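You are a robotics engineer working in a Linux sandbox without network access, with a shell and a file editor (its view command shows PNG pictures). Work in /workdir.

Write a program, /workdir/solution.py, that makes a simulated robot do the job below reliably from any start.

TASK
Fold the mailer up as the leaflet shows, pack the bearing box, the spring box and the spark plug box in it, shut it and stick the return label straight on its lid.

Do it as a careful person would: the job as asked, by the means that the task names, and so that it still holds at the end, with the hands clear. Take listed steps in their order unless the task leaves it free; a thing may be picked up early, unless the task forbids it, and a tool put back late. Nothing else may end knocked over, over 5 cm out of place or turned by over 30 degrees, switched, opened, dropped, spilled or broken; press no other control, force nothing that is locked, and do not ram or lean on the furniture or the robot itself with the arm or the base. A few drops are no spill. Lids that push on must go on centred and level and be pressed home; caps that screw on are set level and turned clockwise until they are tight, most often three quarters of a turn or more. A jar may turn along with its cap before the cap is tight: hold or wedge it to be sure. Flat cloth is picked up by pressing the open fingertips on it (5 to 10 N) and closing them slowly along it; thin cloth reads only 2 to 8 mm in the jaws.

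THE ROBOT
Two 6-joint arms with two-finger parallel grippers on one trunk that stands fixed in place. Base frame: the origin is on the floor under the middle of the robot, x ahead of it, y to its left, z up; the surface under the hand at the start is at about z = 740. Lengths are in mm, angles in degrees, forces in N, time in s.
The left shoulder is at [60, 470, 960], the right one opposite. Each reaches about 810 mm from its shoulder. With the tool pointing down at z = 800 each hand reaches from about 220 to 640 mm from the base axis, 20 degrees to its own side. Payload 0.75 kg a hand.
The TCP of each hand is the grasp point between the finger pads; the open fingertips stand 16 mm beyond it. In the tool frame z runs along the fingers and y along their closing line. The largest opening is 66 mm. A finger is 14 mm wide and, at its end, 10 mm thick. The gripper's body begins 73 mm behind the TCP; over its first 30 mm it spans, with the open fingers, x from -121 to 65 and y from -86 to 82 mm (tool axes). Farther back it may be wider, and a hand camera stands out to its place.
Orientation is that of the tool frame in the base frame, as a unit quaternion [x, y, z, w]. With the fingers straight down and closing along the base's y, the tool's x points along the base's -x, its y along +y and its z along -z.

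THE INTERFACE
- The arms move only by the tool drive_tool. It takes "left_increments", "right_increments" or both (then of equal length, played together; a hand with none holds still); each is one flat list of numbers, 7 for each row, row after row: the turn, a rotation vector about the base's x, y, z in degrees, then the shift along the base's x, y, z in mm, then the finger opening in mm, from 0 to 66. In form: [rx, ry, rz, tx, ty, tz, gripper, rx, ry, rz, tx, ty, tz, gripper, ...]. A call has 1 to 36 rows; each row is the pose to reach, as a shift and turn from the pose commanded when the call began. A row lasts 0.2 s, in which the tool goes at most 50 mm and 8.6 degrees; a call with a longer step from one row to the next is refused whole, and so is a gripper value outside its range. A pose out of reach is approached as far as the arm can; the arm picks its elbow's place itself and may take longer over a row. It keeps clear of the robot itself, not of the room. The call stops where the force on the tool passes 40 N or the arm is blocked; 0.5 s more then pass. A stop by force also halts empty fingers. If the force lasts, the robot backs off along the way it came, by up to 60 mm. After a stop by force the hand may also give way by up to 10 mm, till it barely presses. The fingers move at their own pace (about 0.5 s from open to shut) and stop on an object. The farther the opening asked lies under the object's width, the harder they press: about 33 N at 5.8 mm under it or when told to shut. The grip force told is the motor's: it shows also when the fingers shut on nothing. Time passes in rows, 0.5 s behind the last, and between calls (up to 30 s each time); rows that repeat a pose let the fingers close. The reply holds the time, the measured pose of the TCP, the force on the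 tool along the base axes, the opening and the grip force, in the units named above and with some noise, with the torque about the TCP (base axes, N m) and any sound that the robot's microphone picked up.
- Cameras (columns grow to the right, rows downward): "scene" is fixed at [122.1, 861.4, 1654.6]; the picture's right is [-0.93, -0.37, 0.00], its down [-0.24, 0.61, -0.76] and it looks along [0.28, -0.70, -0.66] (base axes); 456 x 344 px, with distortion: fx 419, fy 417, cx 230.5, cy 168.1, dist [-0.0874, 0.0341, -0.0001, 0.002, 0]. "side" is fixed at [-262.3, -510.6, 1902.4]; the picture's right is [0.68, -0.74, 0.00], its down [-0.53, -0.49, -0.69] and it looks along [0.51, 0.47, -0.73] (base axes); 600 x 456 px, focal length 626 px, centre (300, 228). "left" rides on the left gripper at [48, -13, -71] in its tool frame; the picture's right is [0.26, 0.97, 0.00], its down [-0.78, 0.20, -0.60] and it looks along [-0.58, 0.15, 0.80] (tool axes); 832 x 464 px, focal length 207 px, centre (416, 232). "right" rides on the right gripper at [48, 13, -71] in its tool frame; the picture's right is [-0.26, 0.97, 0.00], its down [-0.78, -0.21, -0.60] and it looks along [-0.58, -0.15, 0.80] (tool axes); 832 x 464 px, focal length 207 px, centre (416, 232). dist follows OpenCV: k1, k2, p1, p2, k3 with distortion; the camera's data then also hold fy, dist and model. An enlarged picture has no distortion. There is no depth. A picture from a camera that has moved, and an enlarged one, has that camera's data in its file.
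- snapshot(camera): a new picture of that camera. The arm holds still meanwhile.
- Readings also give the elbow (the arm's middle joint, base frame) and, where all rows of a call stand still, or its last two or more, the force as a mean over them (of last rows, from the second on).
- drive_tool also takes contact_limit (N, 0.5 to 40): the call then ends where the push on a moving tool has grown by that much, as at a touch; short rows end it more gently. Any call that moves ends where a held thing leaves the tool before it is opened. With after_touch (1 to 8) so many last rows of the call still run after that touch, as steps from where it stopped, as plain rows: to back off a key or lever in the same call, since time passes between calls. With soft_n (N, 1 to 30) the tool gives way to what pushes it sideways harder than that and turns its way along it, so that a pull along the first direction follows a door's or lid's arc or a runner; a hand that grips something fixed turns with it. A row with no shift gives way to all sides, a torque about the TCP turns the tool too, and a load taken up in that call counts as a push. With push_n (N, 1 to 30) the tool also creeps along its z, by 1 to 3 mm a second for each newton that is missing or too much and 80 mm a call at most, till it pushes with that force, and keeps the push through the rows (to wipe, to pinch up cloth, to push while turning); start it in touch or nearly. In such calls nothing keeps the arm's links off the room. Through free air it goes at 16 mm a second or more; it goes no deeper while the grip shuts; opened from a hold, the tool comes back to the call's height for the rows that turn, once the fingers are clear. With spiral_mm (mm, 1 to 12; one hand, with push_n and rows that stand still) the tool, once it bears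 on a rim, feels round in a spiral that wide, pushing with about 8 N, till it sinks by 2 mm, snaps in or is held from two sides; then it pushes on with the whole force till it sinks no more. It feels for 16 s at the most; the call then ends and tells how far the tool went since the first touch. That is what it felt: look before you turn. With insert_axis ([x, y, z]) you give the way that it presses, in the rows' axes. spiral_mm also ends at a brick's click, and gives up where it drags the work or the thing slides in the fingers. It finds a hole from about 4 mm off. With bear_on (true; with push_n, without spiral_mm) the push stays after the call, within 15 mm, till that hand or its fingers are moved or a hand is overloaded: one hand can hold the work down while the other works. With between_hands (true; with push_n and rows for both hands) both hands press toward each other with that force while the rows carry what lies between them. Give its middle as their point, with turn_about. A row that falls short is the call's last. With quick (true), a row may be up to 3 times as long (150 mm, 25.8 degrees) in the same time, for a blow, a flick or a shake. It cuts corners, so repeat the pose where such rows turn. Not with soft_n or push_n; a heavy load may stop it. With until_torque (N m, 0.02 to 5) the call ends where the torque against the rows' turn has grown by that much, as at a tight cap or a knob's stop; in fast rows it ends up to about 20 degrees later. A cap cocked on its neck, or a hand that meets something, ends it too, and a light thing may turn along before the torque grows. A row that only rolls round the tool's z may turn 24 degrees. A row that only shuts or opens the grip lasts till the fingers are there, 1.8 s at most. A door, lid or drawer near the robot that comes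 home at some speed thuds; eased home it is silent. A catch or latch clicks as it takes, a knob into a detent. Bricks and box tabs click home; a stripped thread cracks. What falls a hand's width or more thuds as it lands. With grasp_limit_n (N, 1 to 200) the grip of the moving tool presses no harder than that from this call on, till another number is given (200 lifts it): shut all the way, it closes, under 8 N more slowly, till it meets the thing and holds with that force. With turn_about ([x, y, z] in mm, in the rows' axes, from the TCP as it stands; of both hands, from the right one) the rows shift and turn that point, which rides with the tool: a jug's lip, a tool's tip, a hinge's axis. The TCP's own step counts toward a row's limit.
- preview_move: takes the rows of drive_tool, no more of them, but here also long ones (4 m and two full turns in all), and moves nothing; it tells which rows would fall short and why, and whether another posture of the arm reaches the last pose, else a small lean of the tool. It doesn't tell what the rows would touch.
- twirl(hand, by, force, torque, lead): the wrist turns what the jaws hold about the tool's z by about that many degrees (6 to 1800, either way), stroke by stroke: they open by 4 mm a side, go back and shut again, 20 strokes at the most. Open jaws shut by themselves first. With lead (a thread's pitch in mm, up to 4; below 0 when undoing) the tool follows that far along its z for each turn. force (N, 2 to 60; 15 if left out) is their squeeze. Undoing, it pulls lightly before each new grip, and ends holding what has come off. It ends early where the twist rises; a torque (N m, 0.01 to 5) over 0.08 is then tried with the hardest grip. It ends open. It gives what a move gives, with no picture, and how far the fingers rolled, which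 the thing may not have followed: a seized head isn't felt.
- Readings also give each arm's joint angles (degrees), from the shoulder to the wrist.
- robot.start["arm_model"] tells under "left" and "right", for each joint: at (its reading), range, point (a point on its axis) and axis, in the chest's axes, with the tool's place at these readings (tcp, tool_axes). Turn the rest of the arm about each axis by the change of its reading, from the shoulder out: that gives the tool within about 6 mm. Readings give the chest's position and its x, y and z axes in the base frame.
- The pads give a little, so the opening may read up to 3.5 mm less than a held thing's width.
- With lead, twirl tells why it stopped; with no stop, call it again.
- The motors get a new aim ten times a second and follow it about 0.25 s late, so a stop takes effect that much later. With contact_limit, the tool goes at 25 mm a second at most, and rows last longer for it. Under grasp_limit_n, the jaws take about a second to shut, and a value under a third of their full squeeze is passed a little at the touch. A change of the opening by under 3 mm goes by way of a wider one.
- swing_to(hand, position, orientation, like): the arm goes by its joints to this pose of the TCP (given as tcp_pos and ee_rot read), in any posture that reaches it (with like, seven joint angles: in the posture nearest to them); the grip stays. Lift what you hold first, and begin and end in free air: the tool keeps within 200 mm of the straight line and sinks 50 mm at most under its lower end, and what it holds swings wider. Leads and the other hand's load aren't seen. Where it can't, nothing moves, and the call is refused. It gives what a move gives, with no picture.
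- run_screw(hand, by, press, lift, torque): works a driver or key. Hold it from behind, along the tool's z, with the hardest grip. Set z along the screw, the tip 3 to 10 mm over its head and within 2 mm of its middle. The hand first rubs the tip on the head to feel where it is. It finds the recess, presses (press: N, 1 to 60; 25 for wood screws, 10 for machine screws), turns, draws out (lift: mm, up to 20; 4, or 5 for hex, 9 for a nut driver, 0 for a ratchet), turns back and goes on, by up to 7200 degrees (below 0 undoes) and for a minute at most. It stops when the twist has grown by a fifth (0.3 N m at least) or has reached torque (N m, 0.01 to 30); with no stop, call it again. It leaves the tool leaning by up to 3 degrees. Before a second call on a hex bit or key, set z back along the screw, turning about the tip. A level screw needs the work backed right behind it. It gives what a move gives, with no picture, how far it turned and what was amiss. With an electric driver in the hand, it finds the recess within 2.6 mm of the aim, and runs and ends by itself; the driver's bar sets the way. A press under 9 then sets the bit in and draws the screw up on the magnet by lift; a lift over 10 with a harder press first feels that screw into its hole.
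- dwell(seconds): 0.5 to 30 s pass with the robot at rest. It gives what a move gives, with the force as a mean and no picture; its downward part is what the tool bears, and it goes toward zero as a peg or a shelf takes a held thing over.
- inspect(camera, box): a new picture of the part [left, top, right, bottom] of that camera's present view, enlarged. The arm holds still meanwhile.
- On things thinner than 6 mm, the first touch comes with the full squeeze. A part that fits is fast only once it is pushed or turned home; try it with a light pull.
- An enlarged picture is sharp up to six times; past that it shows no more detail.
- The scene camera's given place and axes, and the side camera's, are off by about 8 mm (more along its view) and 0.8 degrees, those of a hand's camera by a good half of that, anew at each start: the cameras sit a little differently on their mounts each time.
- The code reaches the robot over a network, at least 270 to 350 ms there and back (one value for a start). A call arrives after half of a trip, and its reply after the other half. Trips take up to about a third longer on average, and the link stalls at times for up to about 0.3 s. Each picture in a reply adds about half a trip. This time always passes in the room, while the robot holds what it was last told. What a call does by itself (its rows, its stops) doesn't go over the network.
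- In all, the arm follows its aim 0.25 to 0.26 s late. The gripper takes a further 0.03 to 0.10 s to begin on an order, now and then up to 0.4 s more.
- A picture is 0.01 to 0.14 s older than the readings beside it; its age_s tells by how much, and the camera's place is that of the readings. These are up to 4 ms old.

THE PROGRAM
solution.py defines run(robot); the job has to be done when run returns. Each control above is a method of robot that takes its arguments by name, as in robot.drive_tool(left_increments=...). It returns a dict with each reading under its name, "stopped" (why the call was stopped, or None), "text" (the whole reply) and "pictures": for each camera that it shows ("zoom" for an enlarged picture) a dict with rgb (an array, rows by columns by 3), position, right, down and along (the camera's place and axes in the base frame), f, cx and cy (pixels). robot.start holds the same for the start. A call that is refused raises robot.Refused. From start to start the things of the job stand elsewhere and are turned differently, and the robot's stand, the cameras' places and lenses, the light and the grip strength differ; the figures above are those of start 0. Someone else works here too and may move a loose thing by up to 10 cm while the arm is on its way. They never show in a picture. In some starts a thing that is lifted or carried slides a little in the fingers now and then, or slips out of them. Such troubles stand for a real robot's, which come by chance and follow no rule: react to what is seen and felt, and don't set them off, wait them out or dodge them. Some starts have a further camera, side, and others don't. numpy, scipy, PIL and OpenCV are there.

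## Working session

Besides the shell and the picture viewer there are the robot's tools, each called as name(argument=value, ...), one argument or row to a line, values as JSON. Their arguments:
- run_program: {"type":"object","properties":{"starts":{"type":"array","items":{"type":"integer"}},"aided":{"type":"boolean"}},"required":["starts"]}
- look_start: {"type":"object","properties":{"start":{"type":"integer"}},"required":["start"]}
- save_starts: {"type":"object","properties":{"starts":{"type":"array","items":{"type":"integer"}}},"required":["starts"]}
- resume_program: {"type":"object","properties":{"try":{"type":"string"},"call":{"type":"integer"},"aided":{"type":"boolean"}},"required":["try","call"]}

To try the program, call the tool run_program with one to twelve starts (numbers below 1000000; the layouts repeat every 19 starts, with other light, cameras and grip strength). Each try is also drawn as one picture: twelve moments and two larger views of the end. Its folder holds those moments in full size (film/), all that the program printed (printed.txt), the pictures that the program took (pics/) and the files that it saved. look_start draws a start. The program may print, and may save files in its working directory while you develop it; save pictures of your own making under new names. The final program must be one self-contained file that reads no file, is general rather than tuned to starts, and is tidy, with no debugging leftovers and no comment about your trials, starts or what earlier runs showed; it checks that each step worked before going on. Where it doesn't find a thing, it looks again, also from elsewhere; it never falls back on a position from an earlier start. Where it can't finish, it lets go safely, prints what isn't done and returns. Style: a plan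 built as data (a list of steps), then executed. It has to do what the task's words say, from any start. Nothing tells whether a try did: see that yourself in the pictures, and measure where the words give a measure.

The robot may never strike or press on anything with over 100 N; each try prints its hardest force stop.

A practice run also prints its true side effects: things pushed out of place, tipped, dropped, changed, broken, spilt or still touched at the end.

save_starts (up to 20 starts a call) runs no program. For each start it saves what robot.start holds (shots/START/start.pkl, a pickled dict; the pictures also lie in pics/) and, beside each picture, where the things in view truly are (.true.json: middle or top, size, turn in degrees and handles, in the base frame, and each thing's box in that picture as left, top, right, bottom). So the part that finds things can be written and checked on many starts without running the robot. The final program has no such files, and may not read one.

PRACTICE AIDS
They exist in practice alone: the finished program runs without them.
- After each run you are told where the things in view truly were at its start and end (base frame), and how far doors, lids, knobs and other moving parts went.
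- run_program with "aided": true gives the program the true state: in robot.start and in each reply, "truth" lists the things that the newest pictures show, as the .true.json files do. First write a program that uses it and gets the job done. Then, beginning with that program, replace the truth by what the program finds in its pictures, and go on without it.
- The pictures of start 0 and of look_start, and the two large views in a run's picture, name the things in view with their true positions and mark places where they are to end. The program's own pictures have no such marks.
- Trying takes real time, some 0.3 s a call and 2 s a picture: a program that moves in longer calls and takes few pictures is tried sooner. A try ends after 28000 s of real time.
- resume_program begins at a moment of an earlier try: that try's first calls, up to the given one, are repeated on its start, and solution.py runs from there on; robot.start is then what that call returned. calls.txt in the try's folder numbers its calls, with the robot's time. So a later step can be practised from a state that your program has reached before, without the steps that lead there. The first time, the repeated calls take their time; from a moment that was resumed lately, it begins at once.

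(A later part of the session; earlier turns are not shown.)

```bash
cd /workdir && cat s/e_pack.py s/f_label.py s/g_job.py
```

```text
# ---------------------------------------------------------------- packing and shutting

SLOTS = {'bearing box': (-41, 7, 0), 'spring box': (45, -7, 0), 'spark plug box': (4, 0, 7)}
PACKING_LEAN = [(-16, 0)]
ANY_LEAN = list(itertools.product((-44, -30, -16, 0, 16, 30), (0, -9, 9, -17, 17)))


def grip_point(name):
    return Z * (BOXES[name][2] - 12)


def grip_opening(name):
    return min(66, BOXES[name][1] + 26)


class Packing(Folding):
    """The left hand moves the boxes. A grip is the tool's axes in the box's frame, whose x runs along the box."""

    def other_boxes(self, name):
        return [place.out(box_body(other)) for other, place in self.boxes.items() if other != name]

    def grip_room(self, name, place, grip):
        """How much room the left arm has to come down on a box that lies at this place."""
        p, R = place.out(grip_point(name)), place.R @ grip
        marks = [p - R[:, 2] * 100, p]
        if not self.m.can('left', WORLD, [Key(marks[0], R, swing=True, rows=1), *map(Key, marks)]):
            return -1
        return min(self.room('left', mark, R, grip_opening(name), self.other_boxes(name)) for mark in marks[:2])

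    def best_grip(self, name, place, leans):
        """The grip with the most room, and that room."""
        length, width, _ = BOXES[name]
        options = [(turn(Z * a) @ aim(lean(*tilt), X), abs(tilt[0]) / 20 + abs(tilt[1]) / 2.5)
                   for a in range(0, 360, 90 if length == width else 180) for tilt in leans]
        rated = [(grip, self.grip_room(name, place, grip), cost) for grip, cost in options]
        return max(rated, key=lambda option: min(option[1], 18) - option[2] + option[1] / 100)[:2]

    def seek(self, name):
        """Look for a box all over the table."""
        self.find_box(name, self.overview() + self.shoot_from(left=(480, 330, 330, 0, (560, 260)), right=FAR_EYES[0]))

    def sight(self, name, place, slack):
        """Where the box is, if the left hand sees it near this place; else the hand draws back and it is sought."""
        try:
            seen = self.find_box(name, self.shoot('left'))
        except Failed:
            seen = 0
        shift = place.into(self.boxes[name].origin)[:2]
        spin = wrap(self.boxes[name].yaw - place.yaw, 90 if name == 'bearing box' else 180)
        if seen > 0.5 and np.linalg.norm(shift) < slack and abs(spin) < slack:
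            return place.moved(*shift, spin)
        self.go(WORLD, left=[Key(self.m.arms['left'].tips()[0] - self.m.arms['left'].tips()[1][:, 2] * 50)])
        if seen <= 0.5:
            self.seek(name)
        return None

    def pick(self, name, leans):
        """Lift a box; tells the grip."""
        p, opening = grip_point(name), grip_opening(name)
        for _ in range(5):
            place = self.boxes[name]
            grip, room = self.best_grip(name, place, leans)
            if room < 2:
                raise Failed(f'the {name} is out of reach')
            self.go(place, left=[Key(p - grip[:, 2] * 100, grip, 66, swing=True)])
            place = self.sight(name, place, 15)
            if place:
                self.go(place, left=[Key(p - grip[:, 2] * 30 + Z * 5, grip)])
                place = self.sight(name, place, 6)
            if place:
                break
        else:
            raise Failed(f'the {name} is not clearly seen')
        self.go(place, left=[Key(p - grip[:, 2] * 25, grip, opening, rows=2), Key(p, rows=3), Key(p, grip=0, rows=4), Key(rows=2)])
        self.check_grip(name)
        self.go(place, True, left=[Key(p + Z * 20, rows=2), Key(p - grip[:, 2] * 70 + Z * 20)])
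        self.check_grip(name)
        return grip

    def check_grip(self, name):
        if not -6 < self.m.opening('left') - BOXES[name][1] < 4:
            raise Failed(f'the {name} is not between the jaws')

    def sweep(self):
        """Convex bodies round all places that the blank and the hands at work on it will pass."""
        blank = np.vstack(OUTLINES)
        parts = [place.out(blank) for place in [*self.glide(self.station('back'), 1, 9), self.station('ears')]]
        parts += [self.station(stage).out(np.vstack([blank, room])) for stage, room in (('front', FLAP_ROOM), ('tray', EAR_ROOM))]
        return [np.vstack([corners - Z * 80, corners + Z * 80]) for corners in parts]

    def well_placed(self, name, place, zone, room=5):
        return ((not zone or distance(place.out(filled([box_body(name)])), zone) > 15 + room)
                and self.best_grip(name, place, PACKING_LEAN)[1] > room)

    def set_aside(self, name, zone=()):
        """Unless a box lies clear of the zone and can be gripped for packing, move it to the nearest place where it does."""
        if self.well_placed(name, self.boxes[name], zone):
            return
        grip, p = self.pick(name, ANY_LEAN), grip_point(name)
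        start, others = self.boxes[name], self.other_boxes(name)

        def cost(place):
            return np.linalg.norm(place.origin - start.origin) - 5 * min(distance(place.out(box_body(name)), others), 60)
        for place in sorted((Frame(*p) for p in itertools.product(range(320, 590, 25), range(360, 461, 25), range(0, 360, 45))), key=cost):
            if (self.leaflet.into(place.out(box_body(name)))[:, 1].min() > -430 and self.grip_room(name, place, grip) > 7
                    and self.well_placed(name, place, zone, 10)):
                break
        else:
            raise Failed(f'there is no room for the {name}')
        self.go(place, True, left=[Key(p - grip[:, 2] * 70 + Z * 20, grip, swing=True), Key(p + Z * 20), Key(p + Z, rows=3)])
        self.check_grip(name)
        self.go(place, left=[Key(grip=grip_opening(name), rows=3), Key(rows=1), Key(p - grip[:, 2] * 30), Key(p - grip[:, 2] * 100, grip=66)])
        self.find_box(name, self.shoot('left'))

    def make_room(self, name):
        self.set_aside(name, self.sweep())

    def pack(self, name):
        self.set_aside(name)
        self.pick(name, PACKING_LEAN)
        (x, tilt, drop), width = SLOTS[name], BOXES[name][1]
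        R = turn(Y * tilt) @ turn(Z * 90) @ aim(lean(*PACKING_LEAN[0]), X)
        p, above = vec(x, 4, CARD + drop + abs(sind(tilt)) * width / 2) + grip_point(name), vec(x / 2, -4, 105)
        self.go(None, True, left=[Key((-300, -50, 130), R, swing=True), Key(above)])
        self.check_grip(name)
        self.go(None, True, left=[Key(p + (-x / 10, 0, 25)), Key(p, rows=4)])
        self.go(left=[Key(rows=1), Key(grip=width + 7, rows=3), Key(rows=1), Key(p + (-x / 8, 0, 30), rows=3), Key(above), Key(grip=66, rows=3)])
        self.find_box(name, self.shoot('left'))
        self.go(left=[Key((-250, -40, 130))])
        if (abs(self.mailer.into(self.boxes[name].origin)[:2]) > (80, 40)).any():
            raise Failed(f'the {name} is not in the tray')


class Shutting(Packing):
    """The lid goes down with its wings and its tuck inside."""

    def fold_wing(self, hand):
        s, wing = SIDE[hand], f'{hand} wing'
        poses = {0: (1, 27, -4), 80: (-15, 42, -5), 156: (-25, 36, -15)}

        def key(a, gap=0, **how):
            flex = 0 if gap else 6 * cosd(a) * min(a / 15, 1)
            return self.bear(wing, {**self.angles, 'lid': self.angles['lid'] + flex, wing: a}, (s * 132, 176),
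                             slant(*along(a, poses), s), gap, force=3, **how)
        self.push_over(hand, key, self.angles[wing], 146)

    def crease_tuck(self):
        """Slip the jaws over the tuck and turn them about its hinge."""
        def key(a, grip, back=0, rows=2, swing=False):
            Rf, tf = fold_up({**self.angles, 'tuck': a})['tuck']
            body = Rf @ polar(122 - a * 0.15)
            return Key(Rf @ vec(22, 240, CARD / 2) + tf + body * back, aim(body, -X), grip, rows=rows, swing=swing)
        rest = self.angles['tuck']
        self.go(left=[key(rest, 44, 75, None, True), key(rest, 44, rows=5), key(rest, 7, rows=3)]
                + [key(a, 7) for a in np.linspace(rest, 94, 11)])
        self.m.wait(6)
        self.go(left=[key(a, 7, rows=1) for a in np.linspace(88, 52, 8)] + [key(52, 30, rows=3), key(52, 30, 75, 4)])

    def tuck_key(self, lid, tuck, reach, force, tilt, grip, side=0, gap=0, rows=2):
        """The front fingertip bears on the tuck, `reach` from its hinge; the other one stands over the lid."""
        back = np.interp(tuck, (75, 95), (91, 84.5))
        Rf, tf = fold_up({'back': back, 'lid': lid + 90 - back, 'tuck': tuck})['tuck']
        R, normal = aim(lean(side, tilt), -X), Rf[:, 2]
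        front = -np.sign(R[1, 1])
        edge = vec(5 * np.tanh(8 * normal @ R[:, 0]), front * (grip / 2 + 7 * np.clip(front * 8 * normal @ R[:, 1], 0, 1)), 0)
        return Key(Rf @ vec(np.interp(lid, (0, 50), (20, 42)), 229.5 + reach, -gap) + tf, R, grip, normal * force, rows, edge)

    def lid_key(self, lid, tilt, grip, force=1, drag=0, gap=0, rows=2):
        """The rear fingertip bears on the lid."""
        Rf, tf = fold_up({'back': 86, 'lid': lid + 4})['lid']
        R = aim(lean(-22, tilt), -X)
        return Key(Rf @ vec(42, 204, -gap) + tf, R, grip, Rf[:, 2] * force + Rf[:, 1] * drag, rows, (0, np.sign(R[1, 1]) * grip / 2, 0))

    def shut(self):
        """With the jaws astride the corner of lid and tuck, bring the tuck down behind the front wall; press the lid home."""
        lid, tuck = self.angles['back'] + self.angles['lid'] - 90, self.angles['tuck']
        start = self.tuck_key(lid, tuck, 35, 0, 5, 66, -28, gap=15, rows=None)
        self.go(left=[Key(start.p + (0, -25, 45), start.R, 66, at=start.at, swing=True), start])
        path = [(lid, tuck, 35, 0, 5, 66, -28), (13, 64, 35, 2.5, 0, 66, -26), (30, 74, 34, 3.5, -12, 66, -24),
                (45, 90, 33, 5, -24, 48, -22), (55, 107, 33, 6, -30, 37, -22), (69, 103, 32, 4.5, -28, 37, -22)]
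        self.both('left', [self.tuck_key(*row) for a, b in zip(path, path[1:]) for row in np.linspace(a, b, 4)[1:]], -4 * X)
        self.both('left', [self.lid_key(71, -12, 44, rows=3), self.lid_key(74, -5, 66, rows=3)]
                  + [self.lid_key(a, -5, 66, 3) for a in (79, 84, 89)] + [self.lid_key(91, -5, 66, 12, 5, rows=4)], -4 * X)
        self.m.wait(15)
        self.both('left', [self.lid_key(90, -5, 66, 0, gap=gap) for gap in (0, 10, 60)], -4 * X)


# ---------------------------------------------------------------- the label

LID_TOP = 65.0


class Labelling(Shutting):
    """Poses on the label are in its frame: y from the free end, which is gripped, toward the end on the feeder."""

    def label_key(self, shift=(0, 0, 0), grip=0, back=0, **how):
        askew, camera = self.label_grip
        body = polar(askew - 90, 21)
        return Key(vec(min(askew * 0.4, 16), -27, 0) + shift + body * back, aim(body, polar(askew) * camera), grip, **how)

    def label_spot(self):
        return self.mailer.moved(20, z=LID_TOP)

    def label_room(self, grip):
        """How much room the right arm has to peel and lay the label with this grip."""
        self.label_grip, room = grip, [15]
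        keys = [self.label_key(Z * 30, back=60), self.label_key(), self.label_key(Z * 90)]
        for place in self.label, self.label_spot().moved(z=10):
            p, R = place.out(keys[0].p), place.R @ keys[0].R
            room += [max((self.m.arms['right'].ease(place, keys, q) for q in postures('right', p - R[:, 2] * TIP, R)), default=-1)]
            room += [distance(place.out(key.p) + gripper_points(26) @ R.T, [PLATFORM]) - 10 for key in keys]
        return min(room) - abs(grip[0] - 30) / 20 - (grip[1] > 0)

    def peel_label(self):
        self.find_label(self.shoot_from(right=(400, 330, 420, 180, (480, 250))))
        self.label_grip = max(itertools.product(range(0, 76, 5), (-1, 1)), key=self.label_room)
        key = self.label_key
        self.go(self.label, right=[key((0, 0, 30), 66, 60, swing=True)])
        self.shoot('right')
        self.go(self.label, right=[key((0, 0, 0), 26, 30), key((0, -3, 0), 26, rows=4), key(rows=5), key(rows=2)])
        self.go(self.label, True, right=[key((0, 0, 8), rows=3), key((0, 3, 25), rows=5), key((0, 8, 50), rows=6), key((0, 5, 90), rows=6)])
        self.shoot('right')

    def lay_label(self):
        key, spot = self.label_key, self.label_spot()
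        self.go(spot, True, right=[key((0, 0, 90), swing=True), key((0, 3, 28))])
        self.shoot('left', 'right')
        self.go(spot, True, left=[Key((-60, 10, 60), aim(lean(-30, 0), -X), 0, swing=True)], right=[key((0, 1, 12), rows=6)])
        self.go(spot, left=[Key((0, 22, 20)), Key((0, 22, 2), rows=3), Key(push=-Z * 8, rows=3)])
        self.go(spot, right=[key((0, 1, 16), 10, rows=3), key((0, 1, 16), 10, 10, rows=5), key((0, 1, 8), 10, 32, rows=6)])
        self.go(spot, right=[key((0, 0, 80), 10, 40)], left=[Key(rows=2), Key((0, 22, 15)), Key((-60, 10, 60))])

    def stick_label(self):
        self.peel_label()
        self.lay_label()

    def press_label(self):
        """Dab the label down all over."""
        R, keys = aim(lean(-15, 0), -X), []
        for y, x in itertools.product((26, 0, -26), (0, -22, 22)):
            keys += [Key((x, y, 12), R), Key((x, y, 2), rows=2), Key(push=-Z * 7, rows=2), Key(push=-Z * 7, rows=1), Key((x, y, 12), rows=2)]
        self.go(self.label_spot(), left=[Key((0, 26, 60), R, 0, swing=True), *keys, Key((-30, 0, 70))])


# ---------------------------------------------------------------- the plan

class Step:
    """what: in words; action, details: the method and its arguments; hold: how the mailer is held meanwhile;
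    bends: the angles that it should leave hinges at; least: the angles that show it is done; tries: how often to try.
    """

    def __init__(self, what, action, *details, hold=None, bends=None, least=None, tries=4):
        self.what, self.action, self.details, self.hold = what, action, details, hold
        self.bends, self.least, self.tries = bends or {}, least or {}, tries


def ear_steps(hand):
    hold, front, back = (OTHER[hand], 'clamp'), f'{hand} front ear', f'{hand} back ear'
    return [Step(f'fold the {front} in', Job.fold_ear, hand, 'front', hold=hold, bends={front: 91}, least={front: 76}),
            Step(f'fold the {back} in', Job.fold_ear, hand, 'back', hold=hold, bends={back: 93, front: 84, 'back': 75},
                 least={back: 76})]


def side_steps(hand):
    hold, (outer, top, inner) = (OTHER[hand], 'clamp'), (f'{hand} {name}' for name in ('outer', 'top', 'inner'))
    locked = dict.fromkeys([outer, top, inner, f'{hand} front ear', f'{hand} back ear'], 90)
    return [Step('stand the back wall upright', Job.nudge_back_wall, hand, hold=hold, bends={'back': 87}, least={'back': 82}),
            Step(f'lift the {hand} side flap', Job.nick, hand, SIDE_FLAP[hand], 4, 52, hold=hold,
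                 bends={top: 5, inner: 11}, least={inner: 4}),
            Step(f'roll the {hand} side over and lock it', Job.roll_side, hand, hold=hold, bends=locked,
                 least={outer: 82, top: 60, inner: 60})]


def make_plan():
    by_right, by_left = ('right', 'press', (0, -6), (14, 0), (-1, 0, 0)), ('left', 'press', (15, 15), (-16, 4), (1, 0, 0))
    by_flap, by_wall = ('right', 'press', (214, 0), (9, 0), (-1, 0, 0)), ('right', 'steady')
    return [
        *(Step(f'move the {name} out of the way', Job.make_room, name) for name in BOXES),
        Step('lay the blank square', Job.slide, 'back', tries=10),
        Step('lift the lid end', Job.nick, 'left', LID_FLAP, 3.8, 40, hold=by_right, bends={'back': 5}, least={'back': 3}),
        Step('raise the back wall', Job.lift, 'left', LID_FLAP, 68, 12, 2.2, 12, hold=by_right,
             bends={'back': 30, 'lid': 0}, least={'back': 24}),
        Step('turn the blank', Job.slide, 'front', tries=6),
        Step('lift the front edge', Job.nick, 'right', FRONT_FLAP, 2.7, 36, hold=by_left, bends={'front': 9}, least={'front': 5}),
        Step('raise the front wall', Job.lift, 'right', FRONT_FLAP, 100, 9, 2.5, 0.5, hold=by_left,
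             bends={'front': 53}, least={'front': 32}),
        Step('fold the back wall up', Job.set_back_wall, hold=by_flap,
             bends={'back': 87, 'lid': 0, 'left back ear': -12, 'right back ear': -12}, least={'back': 72}),
        Step('fold the front wall up', Job.set_front_wall, hold=by_flap,
             bends={'front': 87, 'left front ear': -9, 'right front ear': -9}, least={'front': 74}),
        Step('lay the tray square', Job.slide, 'ears', tries=8),
        *ear_steps('right'),
        Step('bring the tray to the middle', Job.slide, 'tray', tries=6),
        *ear_steps('left'), *side_steps('left'), *side_steps('right'),
        *(Step(f'pack the {name}', Job.pack, name) for name in BOXES),
        Step('fold the right wing in', Job.fold_wing, 'right', hold=('left', 'clamp', 32, 12),
             bends={'right wing': 92, 'lid': 2}, least={'right wing': 78}),
        Step('fold the left wing in', Job.fold_wing, 'left', hold=('right', 'clamp', 28, 8),
             bends={'left wing': 92, 'lid': 2}, least={'left wing': 78}),
        Step('crease the tuck', Job.crease_tuck, hold=by_wall, bends={'tuck': 50, 'lid': 3}, least={'tuck': 32}),
        Step('shut the lid', Job.shut, hold=by_wall, bends={'lid': 92, 'tuck': 90}, least={'lid': 84}),
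        Step('stick the label on', Job.stick_label, tries=1),
        Step('press the label down', Job.press_label),
    ]


class Job(Labelling):
    """Carries out the steps: each is checked, and tried again if it has not worked."""

    def reached(self, step):
        return all(self.angles[hinge] >= least for hinge, least in step.least.items())

    def withdraw(self, hand):
        """Back a hand away from whatever it touches."""
        p, R = self.m.arms[hand].tips()
        grip = min(66, max(self.m.opening(hand), 0) + 12)
        for way in (-R[:, 2] * 80 + Z * 10, Z * 80, -R[:, 2] * 30):
            try:
                return self.go(WORLD, **{hand: [Key(grip=grip, rows=3), Key(p + way, rows=6)]})
            except Failed:
                pass

    def recover(self, step):
        for hand in self.free_hands():
            if self.m.arms[hand].tips()[0][2] < TABLE + 230:
                self.withdraw(hand)
        self.let_go()
        self.look(step.bends, step.bends)

    def perform(self, step):
        trouble = None
        for self.tries in range(step.tries):
            try:
                if trouble:
                    self.recover(step)
                trouble = None
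                if step.least and self.reached(step):
                    return
                self.secure(step.hold)
                step.action(self, *step.details)
                if step.least:
                    self.look(step.bends, step.least)
                if self.reached(step):
                    return
            except (Failed, self.m.robot.Refused) as why:
                trouble = why
                print(f'{step.what}: {why}')
        raise Failed(trouble or 'it does not stay')
```

```bash
cd /workdir && cat s/x_dev.py; cat w/ed.py w/vv.py w/tr.py
```

```text
# ---- dev harness
import pickle, sys, os, glob
np.set_printoptions(precision=1, suppress=True, linewidth=200)
TN={'front wall':'front','back wall':'back','lid':'lid','tuck flap':'tuck'}
for _h in HANDS: TN.update({f'{_h} {a}':f'{_h} {b}' for a,b in (('outer wall','outer'),('wall top','top'),('inner wall','inner'),('front ear','front ear'),('back ear','back ear'),('lid wing','wing'))})
def true_angles(T): return {TN[t['name'][7:]]:t['now'] for t in T if 'now' in t and t['name'][7:] in TN}
def short(A): return ' '.join(f"{''.join(w[0] for w in n.split()) if ' ' in n else n}={a:.0f}" for n,a in A.items() if abs(a)>=1.5)
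def true_pose(T,angles):
    m=T.get('mailer'); src,dst=([(0,0)],[m['centre'][:2]]) if m else ([],[]); pl=fold_up(angles)
    for t in T.values():
        n=TN.get(t['name'][7:])
        if n and n.split()[-1] in('outer','inner','top','front','back','lid'):
            R,tt=pl[n]; o=PANELS[n][3]; c=(o.min(0)+o.max(0))/2
            if n.endswith('inner'): c[0]=np.sign(c[0])*204.3
            src.append((R@c+tt)[:2]); dst.append(t['centre'][:2])
    if len(src)<3: return None
    a,b=np.array(src)@[1,1j],np.array(dst)@[1,1j]; z=((b-b.mean())*np.conj(a-a.mean())).sum(); z/=abs(z); o=b.mean()-z*a.mean()
    return Frame(o.real,o.imag,np.degrees(np.angle(z)))
def f3(F): return np.r_[F.origin[:2],F.yaw]
def log(*a):
    with open('log.txt','a') as f: print(*a,file=f)
class Spy:
    "the robot, recording"
    def __init__(s,r): s.r=r; s.Refused=r.Refused; s.start=r.start; s.T={}; s.new={}; s.n=0; s.pics=[]; s.all={}; os.makedirs('v',exist_ok=True)
    def __getattr__(s,n):
        def f(**k):
            r=getattr(s.r,n)(**k)
            if n in('snapshot','inspect'):
                T={t['name']:t for t in r.get('truth',[])}; s.T.update(T); s.new.update(T); s.all[s.n]=T; p=dict(r['pictures'][k['camera'] if n=='snapshot' else 'zoom']); p['png']=cv2.imencode('.png',p.pop('rgb')[:,:,::-1])[1]
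                pickle.dump(dict(pic=p,hand=k['camera'],truth=T,reply=s.last,step=s.job.i,errors=s.job.errors),open(f'v/{s.n:03d}.pkl','wb')); s.pics.append(s.n); s.n+=1
            else:
                s.last={a:b for a,b in r.items() if a not in('pictures','arm_model','truth')}
                x=[l for l in r['text'].split('\n') if l and not l.startswith(('left_','right_','chest','time','stops so')) and 'joints allow' not in l and 'of its own' not in l]
                if x: log(f"      t{r['time']:.0f}",*x)
            return r
        return f
KEEP=('errors','mailer','label','leaflet','angles','boxes','held','bias','label_grip','A')
class DevJob(Job):
    i=-1; bias=None; label_grip=None; A={}
    def go(s,frame=None,carrying=False,**keys):
        try: Job.go(s,frame,carrying,**keys)
        finally:
            F=frame or s.mailer
            if s.i>=0: log(f"        t{s.m.reply['time']:.0f}",*[f"{h[0]}{F.into(s.m.measured(h)[0]).round().astype(int).tolist()} e{(F.R.T@(s.m.measured(h)[0]-s.m.arms[h].tips()[0])).round().astype(int).tolist()}".replace(', ',',')+(f" g{s.m.opening(h):.0f}" if s.m.opening(h)>1 else '') for h in keys])
    def look(s,*a): s.m.robot.pics=[]; return Job.look(s,*a)
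    def shoot(s,*h): s.m.robot.new={}; return Job.shoot(s,*h)
    def true(s):
        T={}
        for n in s.m.robot.pics[-4:]: T.update(s.m.robot.all[n])
        s.A=true_angles(T.values()); P=true_pose(T,{**s.angles,**s.A})
        if P and s.bias is None: s.bias=f3(s.mailer)-f3(P); s.bias[2]=wrap(s.bias[2])
        return P and Frame(*(f3(P)+s.bias))
    def track(s,bends,doubtful):
        before=(f3(s.mailer),dict(s.angles)); ok=Job.track(s,bends,doubtful); P=s.true(); m=s.m.robot.new.get('mailer',{})
        with open('looks.pkl','ab') as f: pickle.dump(dict(step=s.i,pics=s.m.robot.pics,bends=bends,doubtful=list(doubtful),before=before,pose=P and f3(P),angles=dict(s.A),got=(f3(s.mailer),dict(s.angles)),held=s.held,tilt=m.get('tilt')),f)
        e=f3(s.mailer)-f3(P or s.mailer); e[2]=wrap(e[2]); E={n:s.angles[n]-a for n,a in s.A.items()}; bad={n:d for n,d in E.items() if abs(d)>10}
        log(f"    look{s.m.robot.pics}",'' if ok else 'UNSEEN',f3(s.mailer),short(s.angles),f"TILT {m['tilt']}" if m.get('tilt') else '','ERR',e,short({n:d for n,d in E.items() if abs(d)>3}))
        if P and (bad or not ok or abs(e).max()>4):
            print('TRACK',s.i,s.m.robot.pics,ok,e,short(bad))
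            if TRUTH: s.mailer=P; s.angles={**s.angles,**bends,**s.A}; return True
        return ok
    def probe(s,tag='',only=''):
        r=s.m.robot.snapshot(camera='scene'); A=true_angles(r['truth'])
        print(tag,' '.join(f"{''.join(w[0] for w in n.split())}={a:.1f}" for n,a in sorted(A.items()) if any(w in n for w in only.split(','))),*[f"{h[0]}{s.mailer.into(s.m.measured(h)[0])} g{s.m.opening(h):.1f} F{s.mailer.R.T@s.m.reply[h+'_force']}" for h in s.free_hands()],*[l for l in s.m.reply['text'].split('\n') if 'heard' in l]); return A
    def find_box(s,name,views):
        r=Job.find_box(s,name,views); t=s.m.robot.new.get(name); F=s.boxes[name]
        log('    box',s.m.robot.pics[-2:],name,f3(F),round(r,2),*([(F.origin[:2]-t['centre'][:2]).round(),round(wrap(F.yaw-t['yaw'],90)),'z',t['foot_top_z'],'tilt',t['tilt']] if t else [])); return r
def run(robot):
    sp=Spy(robot); j=sp.job=DevJob(Motion(sp)); plan=make_plan()
    if FROM<0:
        for h in HANDS: j.m.settle(h)
        j.survey(); j.true(); log('survey',j.bias,j.errors,f3(j.leaflet),f3(j.label))
    else:
        S=pickle.load(open(f'/workdir/runs/{RESUME}/state{FROM}.pkl','rb')); sp.last=S['last']
        for k,v in S['job'].items(): setattr(j,k,Frame(*v[1:]) if type(v)==tuple and v[0]=='F' else v)
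        j.boxes={n:Frame(*v) for n,v in j.boxes.items()}
        for h in HANDS: j.m.arms[h].__dict__.update(S['arms'][h])
    if 'experiment' in globals(): j.i=FROM; return experiment(j,plan)
    for j.i,st in list(enumerate(plan))[max(FROM,0):TO]:
        d={k:getattr(j,k) for k in KEEP}; d['boxes']={n:f3(F) for n,F in d['boxes'].items()}
        pickle.dump(dict(time=j.m.reply['time'],last=sp.last,job={k:('F',*f3(v),v.origin[2]) if isinstance(v,Frame) else v for k,v in d.items()},arms={h:a.__dict__ for h,a in j.m.arms.items()}),open(f'state{j.i}.pkl','wb'))
        log(f"== {j.i} t{j.m.reply['time']:.0f}",st.what)
        try: j.perform(st)
        except Failed as e: print('FAILED',j.i,st.what,e,'|',short(j.angles)); log('FAILED',e); break
        if j.tries: print(j.i,st.what,'tries',j.tries+1)
    else:
        j.let_go(); j.look({'lid':90}); print('END',short(j.angles))
    for cam in ('side','scene'):
        if cam in robot.start['pictures'] or FROM>=0:
            try: sp.snapshot(camera=cam)
            except robot.Refused: pass
def sub(p,*pairs):
    p='/workdir/s/'+p; s=open(p).read()
    for a,b in zip(pairs[::2],pairs[1::2]):
        if isinstance(a,tuple):
            i=s.index(a[0]); j=s.index(a[1],i) if a[1] else len(s); s=s[:i]+b+s[j:]
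        else:
            assert a in s,a; s=s.replace(a,b)
    open(p,'w').write(s)
import sys,pickle,cv2,numpy as np
# vv.py out cols scale run n n n ... (run:n allowed)
out,cols,sc,run=sys.argv[1],int(sys.argv[2]),float(sys.argv[3]),sys.argv[4]
ims=[]
for a in sys.argv[5:]:
    r,n=a.split(':') if ':' in a else (run,a)
    d=pickle.load(open(f'/workdir/runs/{r}/v/{int(n):03d}.pkl','rb')); im=cv2.imdecode(d['pic']['png'],1)
    im=cv2.resize(im,(832,464)) if im.shape[1]!=832 else im
    im=cv2.resize(im,None,fx=sc,fy=sc,interpolation=cv2.INTER_AREA if sc<1 else cv2.INTER_CUBIC)
    cv2.putText(im,f"{r[4:]} {n} {d['hand']} s{d['step']}",(5,16),0,0.5,(0,255,255),1); ims.append(im)
while len(ims)%cols: ims.append(ims[0]*0)
cv2.imwrite(out,np.vstack([np.hstack(ims[i:i+cols]) for i in range(0,len(ims),cols)]))
import glob,pickle,sys,time
for f in sorted(glob.glob('/workdir/s/[a-w]_*.py')): exec(open(f).read())
np.set_printoptions(precision=1, suppress=True, linewidth=200)
def short(A): return ' '.join(f"{''.join(w[0] for w in n.split()) if ' ' in n else n}={a:.0f}" for n,a in A.items() if abs(a)>=1.5)
def f3(F): return np.r_[F.origin[:2],F.yaw]
class FM(Motion):
    def __init__(s,d):
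        s.arms={h:Arm(h) for h in HANDS}; s.reply=d['reply']; s.robot=s; s.d=d
    def snapshot(s,camera): p=dict(s.d['pic']); p['rgb']=cv2.imdecode(p['png'],1)[:,:,::-1]; return {'pictures':{camera:p}}
def load(run,n):
    d=pickle.load(open(f'/workdir/runs/{run}/v/{n:03d}.pkl','rb')); v=Shot(FM(d),d['hand']); v.bgr=cv2.imdecode(d['pic']['png'],1); v.truth=d['truth']
    return v.corrected(d['errors'][d['hand']]) if d['errors'] else v
def looks(run):
    out=[]
    with open(f'/workdir/runs/{run}/looks.pkl','rb') as f:
        try:
            while 1: out.append(pickle.load(f))
        except EOFError: return out
def overlay(v,shape,sc=2,box=None,col=(0,255,0)):
    im=v.bgr.copy(); im[v.clear==0]//=2; im=cv2.resize(im,None,fx=sc,fy=sc,interpolation=cv2.INTER_CUBIC)
    _,_,uv,_,_,on=shape.rim(v)
    for p,o in zip(uv,on): cv2.circle(im,tuple((((p+.5)*sc-.5)*16).astype(int)),16,(255,0,255) if o else col,-1,cv2.LINE_AA,4)
    x0,y0,x1,y1=box or (200,0,640,300)
    return im[y0*sc:y1*sc,x0*sc:x1*sc]
def mont(ims,cols,f='/tmp/a.png'):
    while len(ims)%cols: ims.append(ims[0]*0)
    cv2.imwrite(f,np.vstack([np.hstack(ims[i:i+cols]) for i in range(0,len(ims),cols)]))
```

resume_program(
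  try="064_start8",
  call=286,
  aided=true,
)

```text
start 8: the program crashed; ended at 833 s after 7 calls; force stops 6, the hardest at 47 N; side effects: none; picture: runs/065_start8/film.png
truly, at the start (base frame, mm): mailer middle [330.0, 39.0, 741.0], turned -86.0 degrees; bearing box middle [405.0, 373.0, 749.0], turned -7.0 degrees; mailer inside top [334.0, 39.0, 743.0], turned -86.0 degrees; spring box middle [446.0, 529.0, 749.0], turned 155.0 degrees; spark plug box middle [294.0, 346.0, 751.0], turned 39.0 degrees; return label middle [451.0, -312.0, 815.0], turned -82.0 degrees; mailer front wall middle [243.0, 32.0, 741.0], turned to -0.0 degrees (shut 90.0, open 0.0); mailer right front ear middle [253.0, -92.0, 741.0], turned to -0.0 degrees (shut 90.0, open 0.0); mailer right outer wall middle [341.0, -96.0, 741.0], turned to -0.0 degrees (shut 90.0, open 0.0); mailer back wall middle [418.0, 46.0, 741.0], turned to -0.0 degrees (shut 90.0, open 0.0); mailer right wall top middle [343.0, -130.0, 741.0], turned to 0.0 degrees (shut 90.0, open 0.0); mailer right back ear middle [426.0, -79.0, 741.0], turned to 0.0 degrees (shut 90.0, open 0.0); mailer left front ear middle [234.0, 157.0, 741.0], turned to -0.0 degrees (shut 90.0, open 0.0); mailer right inner wall middle [346.0, -165.0, 741.0], turned to 0.0 degrees (shut 90.0, open 0.0); mailer left outer wall middle [320.0, 174.0, 741.0], turned to -0.0 degrees (shut 90.0, open 0.0); mailer left back ear middle [407.0, 170.0, 741.0], turned to 0.0 degrees (shut 90.0, open 0.0)
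truly, at the end (base frame, mm): mailer middle [328.0, 74.0, 742.0], turned -81.0 degrees; bearing box middle [405.0, 373.0, 749.0], turned -7.0 degrees; mailer inside top [332.0, 75.0, 743.0], turned -81.0 degrees; spring box middle [446.0, 529.0, 749.0], turned 155.0 degrees; spark plug box middle [317.0, 415.0, 751.0], turned 91.0 degrees; return label middle [451.0, -312.0, 815.0], turned -82.0 degrees; mailer right outer wall middle [349.0, -59.0, 742.0], turned to 0.0 degrees (shut 90.0, open 0.0); mailer right front ear middle [262.0, -63.0, 742.0], turned to 0.4 degrees (shut 90.0, open 0.0); mailer left inner wall middle [297.0, 276.0, 742.0], turned to 0.0 degrees (shut 90.0, open 0.0); mailer right wall top middle [354.0, -94.0, 742.0], turned to -0.1 degrees (shut 90.0, open 0.0); mailer left wall top middle [302.0, 242.0, 742.0], turned to 0.2 degrees (shut 90.0, open 0.0); mailer right inner wall middle [360.0, -128.0, 742.0], turned to 0.0 degrees (shut 90.0, open 0.0); mailer front wall middle [242.0, 60.0, 742.0], turned to 0.2 degrees (shut 90.0, open 0.0); mailer left outer wall middle [307.0, 207.0, 742.0], turned to -0.0 degrees (shut 90.0, open 0.0); mailer right back ear middle [433.0, -36.0, 742.0], turned to 0.0 degrees (shut 90.0, open 0.0); mailer left front ear middle [223.0, 184.0, 742.0], turned to 0.5 degrees (shut 90.0, open 0.0)
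truly, parts that move: mailer front wall turns from 90 (shut) to 0 (open) degrees: -0 at the start, -0 to 0.2 on the way, 0.2 at the end; mailer right front ear turns from 90 (shut) to 0 (open) degrees: -0 at the start, -0 to 0.4 on the way, 0.4 at the end; mailer right outer wall turns from 90 (shut) to 0 (open) degrees: -0 at the start, -0 to 0.2 on the way, 0 at the end; mailer back wall turns from 90 (shut) to 0 (open) degrees: -0 at the start, -0 to 0.1 on the way, -0 at the end; mailer right wall top turns from 90 (shut) to 0 (open) degrees: 0 at the start, -0.3 to 0 on the way, -0.1 at the end; mailer right back ear turns from 90 (shut) to 0 (open) degrees: 0 at the start, 0 to 0.3 on the way, 0 at the end; mailer left front ear turns from 90 (shut) to 0 (open) degrees: -0 at the start, -0 to 0.5 on the way, 0.5 at the end; mailer right inner wall turns from 90 (shut) to 0 (open) degrees: 0 at the start, 0 to 0.3 on the way, 0 at the end
TRACK 19 [0] False [ 39.9 -44.4 -10.3] rfe=90 front=86 rbe=89 back=86 lfe=87
Traceback (most recent call last):
  File "solution.py", line 1710, in run
    if 'experiment' in globals(): j.i=FROM; return experiment(j,plan)
                                                   ~~~~~~~~~~^^^^^^^^
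  File "solution.py", line 1728, in experiment
    self.go(**{hand: [Key(start.p + Z * 80, start.R, 0, at=start.at, swing=True), start]})
    ~~~~~~~^^^^^^^^^^^^^^^^^^^^^^^^^^^^^^^^^^^^^^^^^^^^^^^^^^^^^^^^^^^^^^^^^^^^^^^^^^^^^^^
  File "solution.py", line 1673, in go
    try: Job.go(s,frame,carrying,**keys)
         ~~~~~~^^^^^^^^^^^^^^^^^^^^^^^^^
  File "solution.py", line 887, in go
    self.m.go(frame or self.mailer, keys, carrying)
    ~~~~~~~~~^^^^^^^^^^^^^^^^^^^^^^^^^^^^^^^^^^^^^^
  File "solution.py", line 465, in go
    self.play(routes, carrying)
    ~~~~~~~~~^^^^^^^^^^^^^^^^^^
  File "solution.py", line 484, in play
    raise Failed(why)
<run_path>.Failed: left hand out of reach, approached as far as the arm can: row 4 (row 4: the arm would meet the robot's body; short by 14.0 mm and 0.0 degrees)
```

```bash
cd /workdir && grep -n "==\|stopped\|force\|box" runs/064_start6/log.txt | cut -c1-230 | head -90; cat s/x_dry.py; cat w/t3.py w/env.sh
```

```text
1:    box [18, 19] bearing box [523.  414.8  84.9] 0.29 [-4.  2.] 1 z [740.0, 759.0] tilt 0
2:    box [18, 19] spring box [373.3 373.5   9.2] 0.52 [-4.  2.] 0 z [740.0, 758.0] tilt 0
3:    box [18, 19] spark plug box [432.1 283.7  66.3] 0.55 [-4.  3.] 0 z [740.0, 762.0] tilt 0
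5:== 0 t88 move the bearing box out of the way
8:== 1 t100 move the spring box out of the way
10:    box [21, 22] spring box [372.8 373.3   8.3] 1.0 [-4.  2.] -1 z [740.0, 758.0] tilt 0
12:    box [22, 23] spring box [372.3 373.3   8.2] 1.0 [-5.  2.] -1 z [740.0, 758.0] tilt 0
17:    box [23, 24] spring box [370.2 434.8  -0.3] 1.0 [-5.  2.] 0 z [740.0, 758.0] tilt 0
18:== 2 t131 move the spark plug box out of the way
22:    box [26, 27] spark plug box [431.2 283.3  66. ] 1.0 [-5.  2.] 0 z [740.0, 762.0] tilt 0
24:    box [27, 28] spark plug box [431.4 283.1  66. ] 0.92 [-5.  2.] 0 z [740.0, 762.0] tilt 0
29:    box [28, 29] spark plug box [448.3 409.2  -0.6] 0.8 [-5.  2.] -1 z [740.0, 780.0] tilt 12
30:== 3 t176 lay the blank square
33:      t194 stopped in row 13 (right hand): the force on the tool passed its limit at 40 N (the readings are from after the stop); the commanded pose is now the measured one
42:== 4 t232 lift the lid end
51:== 5 t276 raise the back wall
58:== 6 t319 turn the blank
62:      t347 stopped in row 15 (right hand): the force on the tool passed its limit at 40 N (the readings are from after the stop); the commanded pose is now the measured one
68:== 7 t363 lift the front edge
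77:== 8 t407 raise the front wall
84:== 9 t437 fold the back wall up
97:== 10 t517 fold the front wall up
104:== 11 t566 lay the tray square
108:      t599 stopped in row 12 (right hand): the force on the tool passed its limit at 40 N (the readings are from after the stop); the commanded pose is now the measured one
117:== 12 t634 fold the right front ear in
126:== 13 t694 fold the right back ear in
132:== 14 t742 bring the tray to the middle
136:      t768 stopped in row 16 (left hand): the force on the tool passed its limit at 40 N (the readings are from after the stop); the commanded pose is now the measured one
142:      t791 stopped in row 12 (right hand): the force on the tool passed its limit at 40 N (the readings are from after the stop); the commanded pose is now the measured one
144:      t794 stopped in row 1 (left hand): the force on the tool passed its limit at 40 N (the readings are from after the stop); the commanded pose is now the measured one
150:      t819 stopped in row 16 (left hand): the force on the tool passed its limit at 40 N (the readings are from after the stop); the commanded pose is now the measured one
156:      t842 stopped in row 13 (left hand): the force on the tool passed its limit at 40 N (the readings are from after the stop); the commanded pose is now the measured one
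162:      t865 stopped in row 12 (left hand): the force on the tool passed its limit at 40 N (the readings are from after the stop); the commanded pose is now the measured one
168:      t889 stopped in row 14 (left hand): the force on the tool passed its limit at 40 N (the readings are from after the stop); the commanded pose is now the measured one
170:FAILED stopped in row 14 (left hand): the force on the tool passed its limit at 40 N (the readings are from after the stop); the commanded pose is now the measured one
# offline checker
import pickle,sys
sys.path.insert(0,'/workdir/w')
from lay import layout
np.set_printoptions(precision=1, suppress=True, linewidth=200)
SAMP={n:pave(p[3],6) for n,p in PANELS.items()}
_G={}
PN=['fing','fing','rail','cube','d405','wrist']
def gmodel(g):
    g=round(g/4)*4
    if g not in _G:
        out=[]
        for V in gripper_parts(g):
            H=ConvexHull(V); E={tuple(sorted((s[i],s[i-1]))) for s in H.simplices for i in range(3)}
            P=np.array([V[a]+(V[b]-V[a])*t for a,b in E for t in np.linspace(0,1,int(np.linalg.norm(V[a]-V[b])/14)+2)])
            out.append((np.unique(H.equations.round(5),axis=0),P,V))
        _G[g]=out
    return _G[g]
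def dd(P,E): return (P@E[:,:3].T+E[:,3]).max(1).min()
def clear(state,M,angles,obst={},moving=HANDS):
    out={}; placed=fold_up(angles); W={}
    cards={n:M.out(SAMP[n]@R.T+t) for n,(R,t) in placed.items()}
    for h,(q,g) in state.items():
        p,R,pts,_=chain(h,q); p=p+R[:,2]*TIP; W[h]=(p,R,gmodel(g),pts); out[h,'joint','limit']=leeway(q)
    for h,(p,R,G,pts) in W.items():
        loc={n:(P-p)@R for n,P in cards.items()}
        for (E,P,V),pn in zip(G,PN):
            def put(k,d): out[h,pn,k]=min(d,out.get((h,pn,k),1e9))
            c=V.mean(0); r=np.linalg.norm(V-c,axis=1).max()+25
            for n,L in loc.items():
                if pn=='fing' and cards[n][:,2].max()<TABLE+4: continue
                L=L[((L-c)**2).sum(1)<r*r]
                if len(L): put(n,dd(L,E)-1.5)
            Q=p+P@R.T
            if pn!='fing': put('table',Q[:,2].min()-TABLE)
            if h in moving:
                for n,E2 in obst.items(): put(n,dd(Q,E2))
            if h=='left' and 'right' in W:
                p2,R2,G2,pts2=W['right']
                if np.linalg.norm(p2-p)>420: continue
                L=(Q-p2)@R2
                for (E2,P2,V2),pn2 in zip(G2,PN):
                    put('R'+pn2,max(dd(L,E2),-99)); put('R'+pn2,dd((p2+P2@R2.T-p)@R,E))
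        F=pts[2]+(pts[3]-pts[2])*np.linspace(0,1,8)[:,None]
        out[h,'arm','platform']=np.maximum(F[:,0]-178,F[:,2]-836).min()-42
    return out
def picture(state,M,angles,s=.75):
    views=[(X,-Y,Z),(X,-Z,-Y),(Y,-Z,X)]; ims=[]
    for k,(a,b,d) in enumerate(views):
        im=np.full((int((480 if k==0 else 330)*s),int(620*s),3),255,np.uint8); o=np.array([310,300 if k<2 else 300])*s
        items=[(p[3]@R.T+t,(90,150,200)) for (n,p),(R,t) in zip(PANELS.items(),fold_up(angles).values())]
        items.append((M.into(block((100,178),(-300,400),(773,836))),(200,200,200)))
        for h,(q,g) in state.items():
            p,R=forward(h,q); p=p+R[:,2]*TIP
            items+=[(M.into(p+V@R.T),(90,200,90) if h=='left' else (220,140,110)) for V in gripper_parts(g)]
        for P,c in sorted(items,key=lambda i:(i[0]@d).mean()):
            uv=(np.c_[P@a,P@b]*s+o).astype(np.int32)
            if c!=(90,150,200): uv=cv2.convexHull(uv)
            ov=im.copy(); cv2.fillPoly(ov,[uv],c); im=cv2.addWeighted(ov,.55,im,.45,0); cv2.polylines(im,[uv],True,(0,0,0),1)
        ims.append(im)
    return np.vstack(ims)
class Rb:
    class Refused(Exception): pass
class DryMotion(Motion):
    "angles follow the keys that carry them (key.a)"
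    def __init__(s):
        s.arms={h:Arm(h) for h in HANDS}; s.time=0; s.shots=[]; s.limit=10; s.robot=Rb; s.worst={}; s.stride=2; s.open={'left':0,'right':0}
        for h,a in s.arms.items():
            k=gaze(h,*FAR_EYES[0]); a.q=inverse(h,k.p-k.R[:,2]*TIP,k.R); a.push=np.zeros(3); a.grip=66
    def go(s,frame,keys,carrying=False):
        routes={}; marks={}
        for h,ks in keys.items():
            a=s.arms[h]; st=a.q,a.push,a.grip; rows=[]
            try:
              for i,k in enumerate(ks):
                r=a.route(frame,ks[i:],count=1); a.q,a.push,a.grip=r[-1]; rows+=r
                if hasattr(k,'a') and not k.swing: marks[len(rows)-1]=k.a
            finally: a.q,a.push,a.grip=st
            routes[h]=rows
        n=max(map(len,routes.values())); J=s.job
        obst=dict(leaflet=J.leaflet.out(LEAFLET),feeder=J.label.out(FEEDER[0]),label=J.label.out(FEEDER[1]),platform=PLATFORM,**{b.split()[0]:F.out(box_body(b)) for b,F in J.boxes.items() if b!=J.busy}); obst={k:faces(v) for k,v in obst.items()}
        A=dict(J.angles); A.update(J.live)
        for i in range(n):
            for h,r in routes.items(): a=s.arms[h]; a.q,a.push,a.grip=r[min(i,len(r)-1)]
            if marks and i>=min(marks): J.live.update({m:np.interp(i,list(marks),[v.get(m,A[m]) for v in marks.values()]) for m in marks[min(marks)]}); A.update(J.live)
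            st={h:(a.q,a.grip) for h,a in s.arms.items()}
            if s.limit>-50 and (i%s.stride==0 or i==n-1):
                for k,d in clear(st,J.mailer,A,obst,routes).items():
                    if d<s.worst.get(k,(s.limit+8*(k[2]=='platform'),))[0]: s.worst[k]=(d,len(s.shots),i)
        s.time+=n*.2+.9; s.shots.append((st,J.mailer,A))
    def report(s,skip=()):
        w=[(k,v) for k,v in sorted(s.worst.items(),key=lambda x:x[1][0]) if not any(f(k) for f in skip)]; s.worst={}
        return ' '.join(f"{k[0][0]}.{k[1]}/{k[2].replace('right ','r').replace('left ','l')}={d:.0f}#{g}@{i}" for k,(d,g,i) in w[:7])
    def measured(s,h): return s.arms[h].tips()
    def opening(s,h): return s.open[h]
    def verify(s,h): pass
    def wait(s,t): s.time+=t
    def draw(s,idx,f='/workdir/w/a.png'): cv2.imwrite(f,np.hstack([picture(*s.shots[i]) for i in idx]))
exec(open('/workdir/w/dry.py').read())
if sys.argv[1]=='env':
    SAMP={n:p[:1] for n,p in SAMP.items()}
    for k in sys.argv[2:]: j=dry(int(k),skip=[lambda k:k[2] in PANELS or k[2]=='table' or k[2][0]=='R' or k[1:]==('fing','label')],limit=6)
else: j=dry(int(sys.argv[1]),lambda i,s:str(i) in sys.argv[2:])
(OMP_NUM_THREADS=1 python3 w/t3.py env 0 1 2 3 4 5 6 7 8 9 > w/o1.txt 2>&1 &  OMP_NUM_THREADS=1 python3 w/t3.py env 10 11 12 13 14 15 16 17 18 > w/o2.txt 2>&1; wait); cat w/o1.txt w/o2.txt | grep -v "pack the spark plug box | l.fing/[bs][a-z]*=-\?[012]#[0-9@]* l.fing/[bs][a-z]*=-\?[012]#[0-9@]*$" | grep -v "front [a-z]* | r.rail/platform=\(9\|1.\)#[0-9@]*$"
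```

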